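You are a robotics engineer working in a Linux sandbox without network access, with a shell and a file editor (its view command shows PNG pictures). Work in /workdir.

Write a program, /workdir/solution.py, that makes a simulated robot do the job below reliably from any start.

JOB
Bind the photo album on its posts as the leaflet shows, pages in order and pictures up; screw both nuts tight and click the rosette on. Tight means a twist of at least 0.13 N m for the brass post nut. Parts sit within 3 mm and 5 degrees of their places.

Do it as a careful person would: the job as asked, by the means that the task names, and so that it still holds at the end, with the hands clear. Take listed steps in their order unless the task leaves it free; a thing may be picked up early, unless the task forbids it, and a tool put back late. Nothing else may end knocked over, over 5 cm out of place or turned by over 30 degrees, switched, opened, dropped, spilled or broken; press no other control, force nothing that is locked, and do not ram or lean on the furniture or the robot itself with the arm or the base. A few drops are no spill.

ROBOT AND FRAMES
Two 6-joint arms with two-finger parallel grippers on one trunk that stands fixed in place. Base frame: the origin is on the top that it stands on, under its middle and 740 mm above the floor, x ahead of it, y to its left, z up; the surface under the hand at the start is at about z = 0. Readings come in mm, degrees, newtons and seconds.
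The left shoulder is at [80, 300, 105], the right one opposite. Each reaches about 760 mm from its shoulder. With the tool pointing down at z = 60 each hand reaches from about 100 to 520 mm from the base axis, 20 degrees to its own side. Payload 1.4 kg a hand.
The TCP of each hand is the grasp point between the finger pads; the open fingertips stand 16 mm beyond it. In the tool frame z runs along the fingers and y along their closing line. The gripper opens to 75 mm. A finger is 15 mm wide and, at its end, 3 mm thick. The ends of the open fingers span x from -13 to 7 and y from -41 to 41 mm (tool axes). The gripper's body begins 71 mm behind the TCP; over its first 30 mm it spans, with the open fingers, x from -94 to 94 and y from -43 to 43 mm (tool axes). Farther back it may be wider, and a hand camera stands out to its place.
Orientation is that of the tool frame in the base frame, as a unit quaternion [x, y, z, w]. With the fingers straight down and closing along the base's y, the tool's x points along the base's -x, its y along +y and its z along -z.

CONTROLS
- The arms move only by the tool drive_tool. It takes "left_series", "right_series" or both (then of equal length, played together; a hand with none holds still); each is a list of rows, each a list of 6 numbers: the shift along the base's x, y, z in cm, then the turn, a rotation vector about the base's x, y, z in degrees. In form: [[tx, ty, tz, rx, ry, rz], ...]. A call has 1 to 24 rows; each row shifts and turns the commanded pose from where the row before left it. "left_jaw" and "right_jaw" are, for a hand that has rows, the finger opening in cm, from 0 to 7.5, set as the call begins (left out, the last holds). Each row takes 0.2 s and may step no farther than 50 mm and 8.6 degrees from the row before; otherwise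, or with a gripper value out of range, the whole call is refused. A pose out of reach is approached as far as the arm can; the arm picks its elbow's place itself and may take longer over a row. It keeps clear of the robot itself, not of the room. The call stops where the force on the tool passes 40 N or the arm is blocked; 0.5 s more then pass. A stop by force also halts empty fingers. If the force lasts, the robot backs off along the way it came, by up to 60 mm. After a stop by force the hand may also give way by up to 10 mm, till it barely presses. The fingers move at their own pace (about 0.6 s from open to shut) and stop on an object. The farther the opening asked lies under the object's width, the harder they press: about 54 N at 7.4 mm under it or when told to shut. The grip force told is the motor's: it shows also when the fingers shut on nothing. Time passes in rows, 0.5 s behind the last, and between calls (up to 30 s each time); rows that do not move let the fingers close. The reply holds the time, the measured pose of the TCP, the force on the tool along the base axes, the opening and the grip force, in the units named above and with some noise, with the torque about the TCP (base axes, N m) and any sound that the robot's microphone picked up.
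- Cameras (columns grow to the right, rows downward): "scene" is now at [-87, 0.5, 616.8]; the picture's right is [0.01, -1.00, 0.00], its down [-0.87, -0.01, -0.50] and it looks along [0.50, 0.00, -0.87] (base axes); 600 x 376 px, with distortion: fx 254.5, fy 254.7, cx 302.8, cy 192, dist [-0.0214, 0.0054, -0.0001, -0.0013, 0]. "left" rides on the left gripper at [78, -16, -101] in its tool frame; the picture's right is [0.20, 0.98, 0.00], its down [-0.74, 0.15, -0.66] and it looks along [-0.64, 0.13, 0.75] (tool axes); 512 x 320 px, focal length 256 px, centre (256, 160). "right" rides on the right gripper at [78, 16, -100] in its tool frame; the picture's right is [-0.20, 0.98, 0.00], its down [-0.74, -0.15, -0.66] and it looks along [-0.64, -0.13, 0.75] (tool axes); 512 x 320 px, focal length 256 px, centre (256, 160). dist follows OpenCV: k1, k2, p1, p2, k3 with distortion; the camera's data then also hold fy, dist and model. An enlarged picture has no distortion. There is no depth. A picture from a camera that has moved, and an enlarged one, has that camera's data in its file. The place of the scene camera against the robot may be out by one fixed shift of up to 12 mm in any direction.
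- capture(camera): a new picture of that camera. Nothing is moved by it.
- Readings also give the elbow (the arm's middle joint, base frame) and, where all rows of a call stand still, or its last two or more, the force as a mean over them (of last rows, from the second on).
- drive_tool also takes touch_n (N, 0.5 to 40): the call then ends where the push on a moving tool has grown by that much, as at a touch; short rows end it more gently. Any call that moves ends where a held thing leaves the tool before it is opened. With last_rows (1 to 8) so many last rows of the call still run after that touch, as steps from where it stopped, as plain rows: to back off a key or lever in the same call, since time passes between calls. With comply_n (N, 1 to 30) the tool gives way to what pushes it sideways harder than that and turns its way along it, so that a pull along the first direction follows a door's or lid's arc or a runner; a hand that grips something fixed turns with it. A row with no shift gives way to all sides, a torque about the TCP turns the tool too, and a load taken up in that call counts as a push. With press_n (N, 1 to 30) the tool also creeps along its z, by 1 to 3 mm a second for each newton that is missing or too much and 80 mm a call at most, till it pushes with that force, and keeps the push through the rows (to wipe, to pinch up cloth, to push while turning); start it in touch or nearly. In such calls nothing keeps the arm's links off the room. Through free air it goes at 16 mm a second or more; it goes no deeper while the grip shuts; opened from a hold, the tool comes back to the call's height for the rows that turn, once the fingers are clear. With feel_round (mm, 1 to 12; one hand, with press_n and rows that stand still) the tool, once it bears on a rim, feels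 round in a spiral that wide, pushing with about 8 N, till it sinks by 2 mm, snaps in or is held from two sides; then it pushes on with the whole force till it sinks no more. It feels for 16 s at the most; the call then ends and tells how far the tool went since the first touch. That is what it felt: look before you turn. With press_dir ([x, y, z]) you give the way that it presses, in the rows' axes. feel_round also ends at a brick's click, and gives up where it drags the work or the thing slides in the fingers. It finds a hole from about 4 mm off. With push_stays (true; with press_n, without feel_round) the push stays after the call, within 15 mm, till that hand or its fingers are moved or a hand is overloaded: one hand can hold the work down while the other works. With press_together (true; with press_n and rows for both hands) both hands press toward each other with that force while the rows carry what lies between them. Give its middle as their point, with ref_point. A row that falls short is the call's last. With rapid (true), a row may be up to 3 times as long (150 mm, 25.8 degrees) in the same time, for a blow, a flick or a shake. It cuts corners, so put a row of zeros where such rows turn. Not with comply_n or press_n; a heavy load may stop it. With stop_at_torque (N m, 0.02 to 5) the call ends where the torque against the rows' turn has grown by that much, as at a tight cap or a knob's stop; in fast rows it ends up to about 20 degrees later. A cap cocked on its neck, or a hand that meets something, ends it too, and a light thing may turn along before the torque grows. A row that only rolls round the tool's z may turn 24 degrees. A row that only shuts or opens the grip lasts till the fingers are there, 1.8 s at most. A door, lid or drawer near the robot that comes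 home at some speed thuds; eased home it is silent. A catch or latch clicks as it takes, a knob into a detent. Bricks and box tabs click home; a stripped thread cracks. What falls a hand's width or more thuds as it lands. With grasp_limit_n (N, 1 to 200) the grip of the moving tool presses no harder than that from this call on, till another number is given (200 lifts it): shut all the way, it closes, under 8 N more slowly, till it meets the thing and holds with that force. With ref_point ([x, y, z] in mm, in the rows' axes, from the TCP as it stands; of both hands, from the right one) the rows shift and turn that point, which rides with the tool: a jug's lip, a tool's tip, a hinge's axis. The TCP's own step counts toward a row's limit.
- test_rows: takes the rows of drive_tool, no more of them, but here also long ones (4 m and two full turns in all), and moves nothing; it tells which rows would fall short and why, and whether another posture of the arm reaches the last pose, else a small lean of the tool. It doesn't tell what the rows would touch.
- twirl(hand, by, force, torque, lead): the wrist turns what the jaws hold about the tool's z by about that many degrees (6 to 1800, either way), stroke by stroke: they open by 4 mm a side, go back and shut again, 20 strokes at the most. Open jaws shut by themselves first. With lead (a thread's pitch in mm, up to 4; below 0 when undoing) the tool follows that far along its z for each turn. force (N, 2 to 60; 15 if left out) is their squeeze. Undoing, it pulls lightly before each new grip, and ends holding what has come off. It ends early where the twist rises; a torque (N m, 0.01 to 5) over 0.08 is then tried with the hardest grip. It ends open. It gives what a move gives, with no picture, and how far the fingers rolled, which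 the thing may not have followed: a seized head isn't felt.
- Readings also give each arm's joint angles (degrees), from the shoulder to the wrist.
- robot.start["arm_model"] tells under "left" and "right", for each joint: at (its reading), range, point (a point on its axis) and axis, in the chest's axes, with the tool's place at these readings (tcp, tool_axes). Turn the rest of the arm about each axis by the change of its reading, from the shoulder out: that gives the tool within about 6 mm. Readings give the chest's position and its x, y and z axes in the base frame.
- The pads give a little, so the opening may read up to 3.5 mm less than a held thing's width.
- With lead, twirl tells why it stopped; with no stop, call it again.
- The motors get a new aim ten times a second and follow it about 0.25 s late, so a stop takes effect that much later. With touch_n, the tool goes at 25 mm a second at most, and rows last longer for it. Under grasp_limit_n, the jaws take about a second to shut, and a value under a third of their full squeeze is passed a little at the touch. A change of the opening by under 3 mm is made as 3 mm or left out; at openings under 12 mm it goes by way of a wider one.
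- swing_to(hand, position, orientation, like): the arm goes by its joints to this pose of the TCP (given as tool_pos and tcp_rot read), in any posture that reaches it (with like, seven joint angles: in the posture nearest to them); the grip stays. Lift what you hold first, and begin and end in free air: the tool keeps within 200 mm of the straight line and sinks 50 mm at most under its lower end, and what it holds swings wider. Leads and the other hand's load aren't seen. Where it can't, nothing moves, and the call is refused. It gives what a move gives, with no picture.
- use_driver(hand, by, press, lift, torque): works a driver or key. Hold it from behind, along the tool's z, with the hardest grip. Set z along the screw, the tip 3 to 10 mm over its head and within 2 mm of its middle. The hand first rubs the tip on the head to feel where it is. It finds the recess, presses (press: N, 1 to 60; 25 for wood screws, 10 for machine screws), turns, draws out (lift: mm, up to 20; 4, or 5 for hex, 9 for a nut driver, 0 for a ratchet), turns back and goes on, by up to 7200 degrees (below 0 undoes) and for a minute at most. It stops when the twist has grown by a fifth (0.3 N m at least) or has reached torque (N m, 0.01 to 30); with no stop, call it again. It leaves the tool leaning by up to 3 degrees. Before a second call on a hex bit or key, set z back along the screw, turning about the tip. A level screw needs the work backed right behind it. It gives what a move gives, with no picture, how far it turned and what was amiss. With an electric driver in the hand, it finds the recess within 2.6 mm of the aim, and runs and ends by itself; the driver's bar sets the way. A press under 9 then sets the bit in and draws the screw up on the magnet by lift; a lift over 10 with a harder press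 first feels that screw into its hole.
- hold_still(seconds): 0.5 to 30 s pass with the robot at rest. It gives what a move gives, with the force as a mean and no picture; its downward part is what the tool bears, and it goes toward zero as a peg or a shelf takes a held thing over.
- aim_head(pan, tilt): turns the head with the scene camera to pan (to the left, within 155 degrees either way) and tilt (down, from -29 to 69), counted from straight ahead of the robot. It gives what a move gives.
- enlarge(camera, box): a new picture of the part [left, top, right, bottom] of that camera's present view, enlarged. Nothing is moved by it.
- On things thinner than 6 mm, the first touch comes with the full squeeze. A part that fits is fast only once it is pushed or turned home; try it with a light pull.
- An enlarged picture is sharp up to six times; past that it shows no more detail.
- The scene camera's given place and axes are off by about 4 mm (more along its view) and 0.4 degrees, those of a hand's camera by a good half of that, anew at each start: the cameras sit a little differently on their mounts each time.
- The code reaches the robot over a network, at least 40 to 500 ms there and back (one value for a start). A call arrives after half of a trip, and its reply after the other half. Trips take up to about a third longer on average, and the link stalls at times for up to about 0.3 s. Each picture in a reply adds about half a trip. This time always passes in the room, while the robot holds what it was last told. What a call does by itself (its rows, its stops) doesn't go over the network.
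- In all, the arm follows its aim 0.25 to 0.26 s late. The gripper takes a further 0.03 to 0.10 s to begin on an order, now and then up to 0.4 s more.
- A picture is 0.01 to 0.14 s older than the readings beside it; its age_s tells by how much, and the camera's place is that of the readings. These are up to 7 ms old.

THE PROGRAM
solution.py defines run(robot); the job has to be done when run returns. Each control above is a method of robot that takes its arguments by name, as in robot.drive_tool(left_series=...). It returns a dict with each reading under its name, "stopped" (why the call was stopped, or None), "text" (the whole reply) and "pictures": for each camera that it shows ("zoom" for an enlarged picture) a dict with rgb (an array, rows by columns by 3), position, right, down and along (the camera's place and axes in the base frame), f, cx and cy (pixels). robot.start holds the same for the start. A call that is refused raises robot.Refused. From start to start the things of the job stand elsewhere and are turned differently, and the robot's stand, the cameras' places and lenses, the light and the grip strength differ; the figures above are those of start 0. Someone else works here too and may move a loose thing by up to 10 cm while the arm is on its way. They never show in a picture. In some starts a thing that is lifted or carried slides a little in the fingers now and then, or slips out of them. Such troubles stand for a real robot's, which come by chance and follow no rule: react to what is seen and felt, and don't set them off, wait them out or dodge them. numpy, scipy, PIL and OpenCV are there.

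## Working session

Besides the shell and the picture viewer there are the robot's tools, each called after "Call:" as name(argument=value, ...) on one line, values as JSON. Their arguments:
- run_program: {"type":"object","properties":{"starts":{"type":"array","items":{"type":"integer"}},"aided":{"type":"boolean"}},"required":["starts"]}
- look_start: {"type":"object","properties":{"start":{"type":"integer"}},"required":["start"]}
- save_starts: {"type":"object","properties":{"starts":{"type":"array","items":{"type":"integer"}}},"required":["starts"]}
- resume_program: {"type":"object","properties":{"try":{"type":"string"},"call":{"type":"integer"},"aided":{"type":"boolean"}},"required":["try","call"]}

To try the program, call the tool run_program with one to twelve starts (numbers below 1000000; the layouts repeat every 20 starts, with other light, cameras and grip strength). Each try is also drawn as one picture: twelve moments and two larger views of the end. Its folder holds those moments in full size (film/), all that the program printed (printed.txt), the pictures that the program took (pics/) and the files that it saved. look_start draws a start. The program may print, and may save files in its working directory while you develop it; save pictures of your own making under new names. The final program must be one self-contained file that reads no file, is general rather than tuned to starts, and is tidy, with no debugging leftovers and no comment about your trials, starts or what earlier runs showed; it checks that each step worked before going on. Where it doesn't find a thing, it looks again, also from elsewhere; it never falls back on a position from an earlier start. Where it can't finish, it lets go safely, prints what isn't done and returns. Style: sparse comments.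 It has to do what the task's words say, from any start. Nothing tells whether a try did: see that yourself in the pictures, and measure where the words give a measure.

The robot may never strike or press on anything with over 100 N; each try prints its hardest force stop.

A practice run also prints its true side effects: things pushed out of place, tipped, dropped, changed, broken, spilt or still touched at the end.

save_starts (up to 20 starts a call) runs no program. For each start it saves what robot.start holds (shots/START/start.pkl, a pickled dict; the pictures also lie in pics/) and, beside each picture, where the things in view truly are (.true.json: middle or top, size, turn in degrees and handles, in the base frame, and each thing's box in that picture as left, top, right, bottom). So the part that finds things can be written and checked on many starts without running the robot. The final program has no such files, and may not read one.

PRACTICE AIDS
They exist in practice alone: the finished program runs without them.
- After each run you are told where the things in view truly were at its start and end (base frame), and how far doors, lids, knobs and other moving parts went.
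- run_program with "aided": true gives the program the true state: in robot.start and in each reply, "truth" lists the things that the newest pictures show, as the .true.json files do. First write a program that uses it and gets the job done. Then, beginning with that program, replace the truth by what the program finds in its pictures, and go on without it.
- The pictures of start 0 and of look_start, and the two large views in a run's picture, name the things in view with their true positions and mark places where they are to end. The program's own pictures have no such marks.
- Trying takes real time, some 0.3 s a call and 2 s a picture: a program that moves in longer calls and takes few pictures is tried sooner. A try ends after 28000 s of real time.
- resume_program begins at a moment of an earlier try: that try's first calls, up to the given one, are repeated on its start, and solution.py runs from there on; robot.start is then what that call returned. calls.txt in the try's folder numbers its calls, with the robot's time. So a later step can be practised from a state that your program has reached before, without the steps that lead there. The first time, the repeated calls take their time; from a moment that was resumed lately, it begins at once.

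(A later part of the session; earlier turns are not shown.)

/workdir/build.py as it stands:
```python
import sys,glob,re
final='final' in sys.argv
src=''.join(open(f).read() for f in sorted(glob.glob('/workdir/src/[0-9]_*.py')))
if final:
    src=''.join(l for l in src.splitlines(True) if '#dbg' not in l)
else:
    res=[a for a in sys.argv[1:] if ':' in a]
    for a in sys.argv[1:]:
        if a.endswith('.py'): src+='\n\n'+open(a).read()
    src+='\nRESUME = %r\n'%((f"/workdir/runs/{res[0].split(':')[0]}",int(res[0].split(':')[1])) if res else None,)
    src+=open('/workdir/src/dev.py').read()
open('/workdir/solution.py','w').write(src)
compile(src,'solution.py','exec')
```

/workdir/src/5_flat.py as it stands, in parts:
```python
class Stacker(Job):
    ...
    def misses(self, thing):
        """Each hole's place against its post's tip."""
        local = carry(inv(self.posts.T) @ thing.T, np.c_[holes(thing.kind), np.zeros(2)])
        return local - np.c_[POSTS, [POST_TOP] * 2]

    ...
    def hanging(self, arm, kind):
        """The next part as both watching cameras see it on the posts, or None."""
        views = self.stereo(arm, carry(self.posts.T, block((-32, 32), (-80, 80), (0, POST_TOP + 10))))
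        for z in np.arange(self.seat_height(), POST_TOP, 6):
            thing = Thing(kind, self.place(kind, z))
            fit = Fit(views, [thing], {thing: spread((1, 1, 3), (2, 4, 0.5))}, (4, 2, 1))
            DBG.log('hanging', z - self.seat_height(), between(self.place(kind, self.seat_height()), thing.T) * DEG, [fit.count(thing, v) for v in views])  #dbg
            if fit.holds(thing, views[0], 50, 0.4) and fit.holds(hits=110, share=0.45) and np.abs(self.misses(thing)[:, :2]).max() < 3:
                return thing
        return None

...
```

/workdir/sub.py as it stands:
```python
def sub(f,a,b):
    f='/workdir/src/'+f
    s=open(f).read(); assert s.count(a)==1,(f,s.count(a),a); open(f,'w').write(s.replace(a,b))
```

```bash
cd /workdir && python3 build.py && cat src/6_round.py
```

```text
STEEPEST = 38.0


class Handler(Stacker):
    """Finds the nuts and the rosette, and regrips them on the mat till they sit upright in the fingers."""

    def leans(self, kind, point):
        """The angles that a round part can rest at: any at the mat's edge or next to something, else only a few."""
        ring = np.array(point) + lathe([(4, 0), (9, 0), (14, 0)], n=12)
        if np.ptp(self.heights(*self.rounds)[tuple(self.cells(ring).T)]) > 1:
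            return range(20, 170, 14)
        return (48, 90) if kind == 'nut' else (90,)

    def screen(self, view, point=None):
        """Hides the album and the flat parts in a view; with a point, only those nearer than that."""
        for thing in self.loose + self.stack + self.fitted:
            if point is None or np.linalg.norm(thing.p - view.camera.p) < np.linalg.norm(point - view.camera.p):
                view.hide(thing.points(), 1)
        return view

    def note_rounds(self, view, kinds, closer):
        """Adds the round parts that show in a view; `closer` gives an enlarged view of a point."""
        corners = carry(self.board, block((-340, 200), (-300, 300), (0,)))
        for kind in kinds:
            for point in spot_round(view, kind, *list(zip(corners.min(0), corners.max(0)))[:2]):
                x, y, _ = carry(inv(self.board), point)
                if x < BOARD[0][1] and abs(y) < 300 and all(np.linalg.norm((middle(t) - point)[:2]) > 16 for t in self.rounds):
                    near = self.screen(closer(point + block(*[(-32, 32)] * 3)), point)
                    thing = read_round(kind, [near], point, self.leans(kind, point))
                    if thing is not None:
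                        thing.views = [near]
                        self.rounds.append(self.grounded(thing, near))

    def grounded(self, thing, view):
        """Slides a part along the line of sight till it rests on the mat or the table."""
        floor = MAT if self.inside_mat(middle(thing)) > (-5 if lean(thing.T) % 180 < 5 else 8) else TABLE
        ray = middle(thing) - view.camera.p
        low = carry(thing.T, lathe([(RADIUS[thing.kind], 0)]))[:, 2].min() if thing.kind == 'rosette' else np.inf
        thing.T = shift(*ray * (floor - min(low, thing.points()[:, 2].min())) / ray[2]) @ thing.T
        return thing

    def lacking(self):
        have = [t.kind for t in self.rounds + self.fitted]
        return [kind for kind, count in (('nut', 2), ('rosette', 1)) if have.count(kind) < count]

    def scan(self):
        """Looks for the missing round parts with the scene camera."""
        for xs, ys in ((a, b) for a in ((-340, -60), (-100, 210)) for b in ((-300, 20), (-20, 300))):
            if self.lacking():
                view = self.screen(self.head.look(carry(self.board, block(xs, ys, (14,)))))
                self.note_rounds(view, self.lacking(), self.head.look)

    def search(self, kind):
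        """A round part of that kind: a known one, else one found with the arms folded away or by a hand's camera."""
        def known():
            return next((t for t in self.rounds if t.kind == kind), None)

        for degrees in (20, 80):
            if known() is None:
                for arm in self.arms:
                    arm.park(degrees)
                self.scan()
        for arm in sorted(self.arms, key=lambda a: np.linalg.norm(a.pivots[0] - self.posts.p)):
            poses = [shift(*arm.pivots[0, :2], 150) @ spin(z=arm.sign * a) @ shift(x=230) @ pointing(0, 35) for a in (50, 0, -50, -100)]
            poses += [arm.within_reach(self.board @ shift(x, arm.sign * y, 140) @ pointing(-arm.sign * 45, 0)) for x, y in ((30, 0), (40, 160))]
            for T in poses:
                if known() is None and arm.room(arm.solve(T)) > 1:
                    self.other(arm).park()
                    arm.travel(T, 75)
                    self.note_rounds(self.screen(arm.look()), [kind], arm.look)
        if known() is None:
            raise Trouble(f'no {kind} is to be seen')
        return known()

    def grip_pose(self, thing, yaw, tilt):
        """The tool pose that has the finger pads on a round part's rim, the tips just off the floor."""
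        R, w, centre = pointing(yaw, tilt), abs(tilt) / 45, middle(thing)
        corner = min(carry(R, TIP), key=lambda c: c[2])
        anchor = carry(R, (-1.5, 0, FINGERTIP)) * (1 - w) + corner * w
        height = max(centre[2] - 6 - w, thing.points()[:, 2].min() + (2.5 if thing.kind == 'nut' else 0.5))
        return shift(*(centre - anchor)[:2], height - corner[2]) @ R

    def righting(self, axis, tilt):
        """The tilt at which to set down a part with this axis in the tool's frame, and how many grips then remain."""
        def outcome(t):
            angle = np.degrees(np.arccos(np.clip(carry(pointing(0, t), axis)[2], -1, 1)))
            left = 1 + angle / 40 if angle < 24 else 2 + abs(angle - 90) / 40 if 72 < angle < 108 else 3 if angle > 172 else 9
            return left + abs(t) / 400, t

        return min(outcome(t) for t in np.r_[tilt, np.linspace(-STEEPEST, STEEPEST, 39)])

    def set_down_pose(self, thing, arm, T, tilt, upright, user):
        """Where on the bare mat an arm that grips a part at T can set it down at a tilt, and go on from there."""
        plan, hand, hold = self.heights(thing), skin(2 * RADIUS[thing.kind] + 16), inv(T) @ thing.T
        choices = []
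        for spot in carry(self.board, block((-125, -90), (-100, -50, 0, 50, 100), (MAT,))):
            if plan[tuple(self.cells(spot + lathe([(0, 0), (14, 0), (28, 0)], n=12)).T)].max() > MAT + 1:
                continue
            if user.room(user.solve(shift(*spot[:2], 40) @ pointing(np.degrees(user.facing(spot)[0] * user.axes[0, 2])))) < 3:
                continue
            for yaw in range(-120, 121, 30):
                poses = []
                for t in (tilt,) if upright else (tilt, -STEEPEST, STEEPEST):
                    held = Thing(thing.kind, pointing(yaw, t) @ hold)
                    low = min(held.points()[:, 2].min() - 2 * (thing.kind == 'rosette'), carry(pointing(yaw, t), TIP)[:, 2].min() - 1.5)
                    poses.append(shift(*(spot - middle(held))[:2], MAT - low) @ pointing(yaw, t))
                if min(self.clearance(plan, P, hand) for P in poses) > 0:
                    room = min(arm.room(arm.solve(Q)) for P in poses for Q in (P, hover(P)))
                    choices.append((min(room, 15) + min(np.linalg.norm((spot - arm.pivots[0])[:2]), 300) / 30 - 99 * (room < 2), poses))
        for score, poses in sorted(choices, key=lambda c: -c[0])[:6]:
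            if score > 0 and arm.allows([hover(poses[0]), poses[0]] + [Q for P in poses[1:] for Q in (hover(P), P)]):
                return poses[0]
        return None

    def ways(self, thing, user):
        """Grips on a round part, best first, as (arm, yaw, tilt, rise, tilt to set it down at or None, ends upright)."""
        axis, plan, hand = thing.T[:3, 2], self.heights(thing), skin(2 * RADIUS[thing.kind] + 16)
        if abs(axis[2]) < 0.99:
            yaws = np.degrees(np.arctan2(axis[1], axis[0])) + np.array([0, 180])
        else:
            yaws = np.arange(0, 360, 15) if thing.kind == 'nut' else heading(thing.T) + np.arange(15, 360, 30)
        choices = []
        for yaw in yaws:
            for tilt in (0, -12, 12, -22, 22, -30, 30, -STEEPEST, STEEPEST):
                T = self.grip_pose(thing, yaw, tilt)
                rise = max(0, 0.5 - self.clearance(plan, T, hand))
                if rise > (7 if thing.kind == 'nut' or axis[2] < 0.99 else 5):
                    continue
                left, after = self.righting(axis @ T[:3, :3], tilt)
                for arm in self.arms:
                    room = arm.room(arm.solve(T))
                    room = min(room, arm.room(arm.solve(hover(T)))) if room > 1 else room
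                    final = arm is user and tilt == 0 and axis[2] > 0.999 and rise < (1.5 if thing.kind == 'nut' else 1)
                    cost = (0 if final else left) + rise / 8 + max(0, rise - 3) + abs(tilt) / 150 - min(room, 20) / 50
                    if room > 1:
                        choices.append((cost, (arm, yaw, tilt, rise, None if final else after, left < 1.9)))
        return [way for _, way in sorted(choices, key=lambda c: c[0])]

    def plan_round(self, thing, user):
        """The best of those grips that the robot's own body leaves room for, with the pose to set the part down at."""
        ways, refused = self.ways(thing, user), []
        for arm, yaw, tilt, rise, after, upright in ways:
            if len(refused) > 60 or any(a is arm and t == tilt and abs(y - yaw) < 20 for a, y, t in refused):
                continue
            T = shift(z=rise) @ self.grip_pose(thing, yaw, tilt)
            self.other(arm).park()
            if arm.allows([hover(T), shift(z=25) @ T, T]):
                down = None if after is None else self.set_down_pose(thing, arm, T, after, upright, user)
                DBG.log('plan', thing.kind, middle(thing), thing.T[:3, 2], arm.side, yaw, tilt, rise, after, len(refused), down is None or (down[:3, 3], heading(down) + 180))  #dbg
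                if after is None or down is not None:
                    return arm, yaw, tilt, rise, down
            refused.append((arm, yaw, tilt))
        raise Trouble(f'the {thing.kind} cannot be gripped where it lies')

    def look_again(self, arm, thing):
        """Measures a round part with a hand's camera; false if it lies otherwise than thought, or is gone."""
        was, axis = middle(thing), thing.T[:3, 2]
        view = self.screen(arm.look(was + block(*[(-36, 36)] * 3)), was)
        spots = spot_round(view, thing.kind, was[0] + np.array([-14, 14]), was[1] + np.array([-14, 14]), was[2])
        spot = min(spots, key=lambda p: np.linalg.norm(p - was), default=was)
        if np.linalg.norm(spot - was) > 12:
            thing.views = []
        found = read_round(thing.kind, thing.views[-3:] + [view], spot, self.leans(thing.kind, spot))
        if found is None:
            self.rounds.remove(thing)
            return False
        thing.T, thing.views = found.T, thing.views + [view]
        return thing.T[:3, 2] @ axis > 0.98 and np.linalg.norm(middle(thing) - was) < 14

    def holds(self, arm, thing):
        """Checks by the opening and the hand's camera that a round part is in the fingers, and notes where."""
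        thing.T = arm.T @ self.hold
        view = arm.look(middle(thing) + block(*[(-30, 30)] * 3))
        fit = Fit([view], [thing], {thing: spread(2, 2)}, (4, 2, 1))
        DBG.log('holds', arm.gap, carry(inv(arm.T), middle(thing)), between(arm.T @ self.hold, thing.T) * DEG, fit.count())  #dbg
        self.hold = inv(arm.T) @ thing.T
        return abs(arm.gap + 1 - 2 * RADIUS[thing.kind]) < 4 and fit.holds(hits=8, share=0.25)

    def fetch(self, kind, user):
        """Ends with a nut or the rosette upright in the fingers of that arm, clear of everything."""
        for _ in range(14):
            thing = self.search(kind)
            arm, yaw, tilt, rise, down = self.plan_round(thing, user)

            def grip():
                return shift(z=rise) @ self.grip_pose(thing, yaw, tilt)

            arm.travel(hover(grip()), 75)
            if tilt > -25 and not self.look_again(arm, thing):
                continue
            arm.move(shift(z=24) @ grip(), jaw=2 * RADIUS[kind] + 16, pace=20)
            if not self.look_again(arm, thing):
                arm.rise()
                continue
            arm.move(shift(z=8) @ grip(), pace=8)
            arm.move(grip(), pace=4, within=1.0)
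            DBG.log('at grip', between(grip(), arm.T) * DEG, arm.force)  #dbg
            self.rounds.remove(thing)
            if not arm.grip(thing, 2 * RADIUS[kind]):
                arm.jaw(2 * RADIUS[kind] + 16)
                arm.rise()
                continue
            self.hold = inv(arm.T) @ thing.T
            self.hold = shift(y=-carry(self.hold, (0, 0, 9))[1]) @ self.hold
            arm.slide(np.r_[0, 0, 20, 0, 0, 0], pace=10)
            arm.move(hover(arm.T), pace=20)
            if not self.holds(arm, thing):
                arm.put_back()
                continue
            if down is None:
                return thing
            arm.travel(hover(down))
            self.locate(arm, arm.look())
            arm.set_down(down)
            thing.T = down @ self.hold
            arm.park()
            self.note_rounds(self.screen(self.head.look(middle(thing) + block((-70, 70), (-70, 70), (0,)))), [kind], self.head.look)
            self.rounds.sort(key=lambda t: np.linalg.norm(t.p - thing.p))
        raise Trouble(f'the {kind} was not got into the fingers')
```

```bash
cd /workdir && cat src/7_fit.py
```

```text
SNUG, TIGHT, FIRM = 0.1, 0.13, 0.28


class Binder(Handler):
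    """Screws the nuts down and clicks the rosette on. Places 0 and 1 are the posts, place 2 is the stud."""

    def target(self, k):
        if k < 2:
            return carry(self.posts.T, (*POSTS[k], POST_TOP))
        return carry(self.stack[-1].T, (*STUD, thickness('cover') + STUD_HEIGHT))

    def over(self, k, yaw, height):
        """The upright tool pose that has the held part's underside that high over a post or the stud."""
        R = pointing(yaw)
        return shift(*(self.target(k) + height * UP - carry(R, self.hold[:3, 3]))) @ R

    def anchor(self, arm, others=()):
        """Corrects a hand's pose by its own view of the cover; gives the view, or None."""
        cover = self.stack[-1]
        view = arm.look(np.vstack([around(cover, 3), carry(arm.T, block((-25, 25), (-25, 25), (0, 25)))]))
        fit = Fit([view], [cover, *others], {view.camera: spread((3, 3, 2), 0.3)}, (5, 2, 1, 1))
        DBG.log('   anchor', between(arm.T @ arm.seat(), view.camera.T) * DEG, fit.count())  #dbg
        if not fit.holds(hits=50, share=0.4):
            return None
        arm.fix = view.camera.T @ inv(arm.T @ arm.seat()) @ arm.fix
        return view

    def from_side(self, arm, points):
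        view = self.other(arm).look(points, 6)
        view.camera = self.eye
        arm.mask(view)
        return view

    def track_round(self, arm, thing, k):
        """Measures the held part against the album with both hands' cameras."""
        for reach in (2.5, 4, 6):
            own, point = self.anchor(arm), self.target(k)
            thing.T = arm.T @ self.hold
            if own is not None:
                side = self.from_side(arm, np.vstack([around(thing, 12), point]))
                side.hide(point + lathe([(3, 0), (3, -12)], n=8), 1)
                fit = Fit([own, side], [thing], {thing: spread(2, 2 if k < 2 else 0.3)}, (reach, 2, 1, 1))
                DBG.log('   track', between(arm.T @ self.hold, thing.T) * DEG, fit.count(thing, own), fit.count(thing, side), 'in hand', carry(inv(arm.T), middle(thing)), 'miss', thing.p - point, 'lean', lean(thing.T), arm.force)  #dbg
                if all(fit.holds(thing, view, 8, 0.25) for view in (own, side)):
                    self.hold = inv(arm.T) @ thing.T
                    return thing.p - point
            arm.rest()
        raise Trouble(f'the {thing.kind} is not seen in the fingers')

    def put_on(self, arm, thing, k, depth):
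        """Lines the held part up over a post or the stud and slides it on that far."""
        yaw = max((-105, -90, -120, -135, -75), key=lambda a: min(4, *(arm.room(arm.solve(self.over(k, a, h))) for h in (0, 16))))
        arm.travel(arm.within_reach(hover(shift(y=170 * arm.sign) @ self.over(2, yaw, 0))))
        self.watch(self.other(arm))
        self.sight_posts(arm)
        arm.travel(hover(self.over(k, yaw, 0)))
        self.placer = arm
        pushes = 0
        for i in range(24):
            miss = self.track_round(arm, thing, k)
            if miss[2] < -depth:
                return
            if miss[2] < 4 and np.linalg.norm(miss[:2]) < (0.7 + 0.04 * i if miss[2] > -1.5 else 2) and pushes < 4:
                pushes, gain, height = pushes + 1, 0.5, min(miss[2], 1) - 3.5
            else:
                pushes, gain, height = 0, 0.8, 2.5
            arm.slide(between(arm.T, self.over(k, yaw, height)) * [gain, gain, 1, 1, 1, 0], pace=4)
        raise Trouble(f'the {thing.kind} does not go on')

    def at_post(self, arm, k, yaw):
        """The tool pose that has the pads on a nut on post k, leaning outward if the arm's reach asks for that."""
        top = self.target(k)
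        across = np.cross(unit((top - arm.pivots[0]) * [1, 1, 0]), UP)
        for angle in np.radians(np.arange(0, 10, 0.5)):
            T = pose(top, turn(across * angle)) @ pointing(yaw) @ shift(2, 0, -11.5 if k < 2 else -14)
            if arm.room(arm.solve(T)) > 2.5:
                break
        return T

    def arc(self, arm, k, end, step):
        start = end + (heading(arm.T) - end) % 360 - 180
        start -= 360 * round((start - self.yaw_to(arm, k)) / 360)
        return [self.at_post(arm, k, yaw) for yaw in np.linspace(start, end, int(abs(end - start) / step) + 2)]

    def yaw_to(self, arm, k):
        return np.degrees(arm.facing(self.target(k))[0] * arm.axes[0, 2])

    def depth(self, arm, thing, k):
        """How far a part's underside is below the tip of its post or stud; 0 if it isn't seen there."""
        tip = self.target(k)
        view = self.from_side(arm, tip + block(*[(-25, 25)] * 3))
        thing.T = shift(*(tip - thing.p)[:2]) @ thing.T
        play, across = spread((0.3, 0.3, 3), 0.2), unit(np.cross(UP, tip - view.camera.p))
        play[:3, :3] += 4 * np.outer(across, across)
        fit = Fit([view], [thing], {thing: play}, (5, 2, 1))
        DBG.log('depth', thing.p - tip, fit.count(), DBG.truth(self.robot, thing.kind))  #dbg
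        return (tip[2] - thing.p[2]) * fit.holds(hits=15, share=0.2)

    def regrip(self, arm, nut, k, yaw, squeeze, look=False):
        arm.trace(self.arc(arm, k, yaw, 23), rapid=True)
        for _ in range(2):
            if look:
                self.anchor(arm, [nut])
            if apart(arm.T, self.at_post(arm, k, yaw))[0] > 1.5:
                arm.move(self.at_post(arm, k, yaw), within=1.5)
            arm.jaw(0, grasp_limit_n=squeeze)
            DBG.log('regrip', between(self.at_post(arm, k, yaw), arm.T) * DEG, arm.gap, arm.force)  #dbg
            if abs(arm.gap + 1 - 2 * RADIUS['nut']) < 3:
                return
            arm.jaw(40)
            look = True
        raise Trouble('the fingers do not find the nut on its post')

    def wind(self, arm, k, yaw, torque, drop):
        """Turns the gripped nut clockwise to that yaw or till the twist reaches the torque, and lets go."""
        fast = torque <= SNUG
        poses = self.arc(arm, k, yaw, 15 if fast else 3)
        poses = [shift(z=-drop * i / len(poses)) @ T for i, T in enumerate(poses)]
        stop = arm.trace(poses, catch_up=False, rapid=fast, stop_at_torque=torque)['stopped'] or ''
        DBG.log('wind', torque, stop[:60], heading(arm.T) % 360 - 180, between(poses[-1], arm.T)[:3], arm.gap, arm.force, arm.twist)  #dbg
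        arm.jaw(40)
        return stop

    def tighten(self, arm, nut, k):
        """Short pulls under the hardest grip, till two of them meet the torque. A weak grip slips before FIRM."""
        ahead, met = self.yaw_to(arm, k), 0
        for torque in (FIRM,) * 5 + (TIGHT + 0.05,) * 3:
            self.regrip(arm, nut, k, ahead + 70, 200, True)
            met += 'torque' in self.wind(arm, k, ahead + 40, torque, 0)
            if met == 2:
                return True
        return False

    def screw(self, arm, nut, k):
        """Runs a nut down in long strokes under a light grip and tightens it."""
        ahead, drop = self.yaw_to(arm, k), 1.0
        arm.jaw(40)
        for stroke in range(32):
            self.regrip(arm, nut, k, ahead + 95, 25, stroke == 0)
            if self.wind(arm, k, ahead - 95, SNUG, drop) and self.tighten(arm, nut, k):
                break
            if stroke % 3 == 2:
                drop = 3.0 if 0 < self.depth(arm, nut, k) < 7 else 1.0
        else:
            raise Trouble('a nut does not come tight')
        arm.move(arm.within_reach(shift(z=24) @ arm.T))
        if self.depth(arm, nut, k) < 9:
            raise Trouble('a nut is tight but not down on the cover')

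    def resume(self, arm, kind, k):
        """The part that an earlier go has left on a post or the stud, with the open fingers round it; or None."""
        T = self.at_post(arm, k, self.yaw_to(arm, k) - 60)
        arm.travel(self.beside(arm, T), 45)
        self.watch(self.other(arm))
        self.sight_posts(arm)
        for depth in (6, 10):
            thing = Thing(kind, shift(*self.target(k) - depth * UP))
            if self.depth(arm, thing, k) > 2:
                arm.travel(arm.within_reach(hover(T)))
                self.anchor(arm, [thing])
                arm.move(T, within=1.5)
                return thing
        return None

    def mount(self, kind, k):
        """Gets a round part on its post or stud with the nearer arm, and leaves the hand there."""
        arm = self.nearer()
        thing = self.resume(arm, kind, k) if self.placer and not arm.load else None
        if thing is None:
            thing = arm.load or self.fetch(kind, arm)
            DBG.save(self)  #dbg
            self.put_on(arm, thing, k, 5 if k < 2 else 3.5)
        return arm, thing

    def fit_nut(self, k):
        arm, nut = self.mount('nut', k)
        self.screw(arm, nut, k)
        self.fitted.append(nut)

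    def click_on(self):
        """Presses the rosette on its stud a little harder each time, till it snaps."""
        arm, rosette = self.mount('rosette', 2)
        if not (arm.load or arm.grip(rosette, 2 * RADIUS['rosette'])):
            raise Trouble('the fingers do not find the rosette on its stud')
        aim = arm.T[2, 3]
        for _ in range(16):
            reply, aim = arm.slide(np.r_[0, 0, -2, 0, 0, 0], pace=2), aim - 2
            DBG.log('press', arm.T[:3, 3], lean(arm.T), arm.force)  #dbg
            snapped = 'snap' in str(reply.get('heard'))
            if snapped or reply['stopped'] or arm.force[2] > 34:
                break
        if not reply['stopped']:
            arm.slide(np.r_[0, 0, max(0, arm.T[2, 3] - aim - 3), 0, 0, 0], pace=4)
        arm.release()
        arm.slide(np.r_[0, 0, 25, 0, 0, 0])
        if self.depth(arm, rosette, 2) < (4.5 if snapped else 6.6):
            raise Trouble('the rosette has not clicked on')
        self.fitted.append(rosette)

    def recover(self, keep):
        """Gets both hands clear. Unless it is to be kept for another go, a held part goes back to where it lay."""
        for arm in sorted(self.arms, key=lambda a: np.linalg.norm(a.T[:3, 3] - (self.posts.p if self.posts else 0))):
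            try:
                arm.rest()
                if not arm.load and arm.gap < 60:
                    arm.release()
                arm.rise()
                if arm.load and not keep:
                    arm.put_back()
                if not arm.load:
                    arm.park()
            except (Trouble, self.robot.Refused) as trouble:
                print(f'While clearing the {arm.side} hand: {trouble}.')

    def work(self):
        steps = [('finding the album', self.survey), ('finding the small parts', self.scan)]
        steps += [(f'calibrating the {arm.side} arm', self.calibrate, arm) for arm in self.arms]
        steps += [(f'the {kind} part', self.add, kind) for kind in LEAFLET]
        steps += [('the first nut', self.fit_nut, 0), ('the second nut', self.fit_nut, 1), ('the rosette', self.click_on)]
        failures = 0
        while self.done < len(steps) and failures < 6:
            DBG.save(self)  #dbg
            name, step, *arguments = steps[self.done]
            try:
                step(*arguments)
                self.done, failures, self.disturbed, self.placer = self.done + 1, 0, False, None
            except (Trouble, self.robot.Refused) as trouble:
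                print(f'Trouble with {name}: {trouble}.')
                DBG.log('TROUBLE', traceback.format_exc()[-600:])  #dbg
                failures, self.disturbed = failures + 1, True
                self.recover(keep=failures % 2)
        self.recover(keep=False)
        print('Not done: ' + ', '.join(step[0] for step in steps[self.done:]) + '.' if self.done < len(steps) else 'The album is bound.')
```

```bash
cd /workdir && python3 - <<'E'
from sub import sub
sub('5_flat.py', "np.abs(self.misses(thing)[:, :2]).max() < 3:", "np.abs(self.misses(thing)[:, :2]).max() < 4.5:")
E
python3 build.py && cp -r src /tmp/src_bak3
```

```text
(no output)
```

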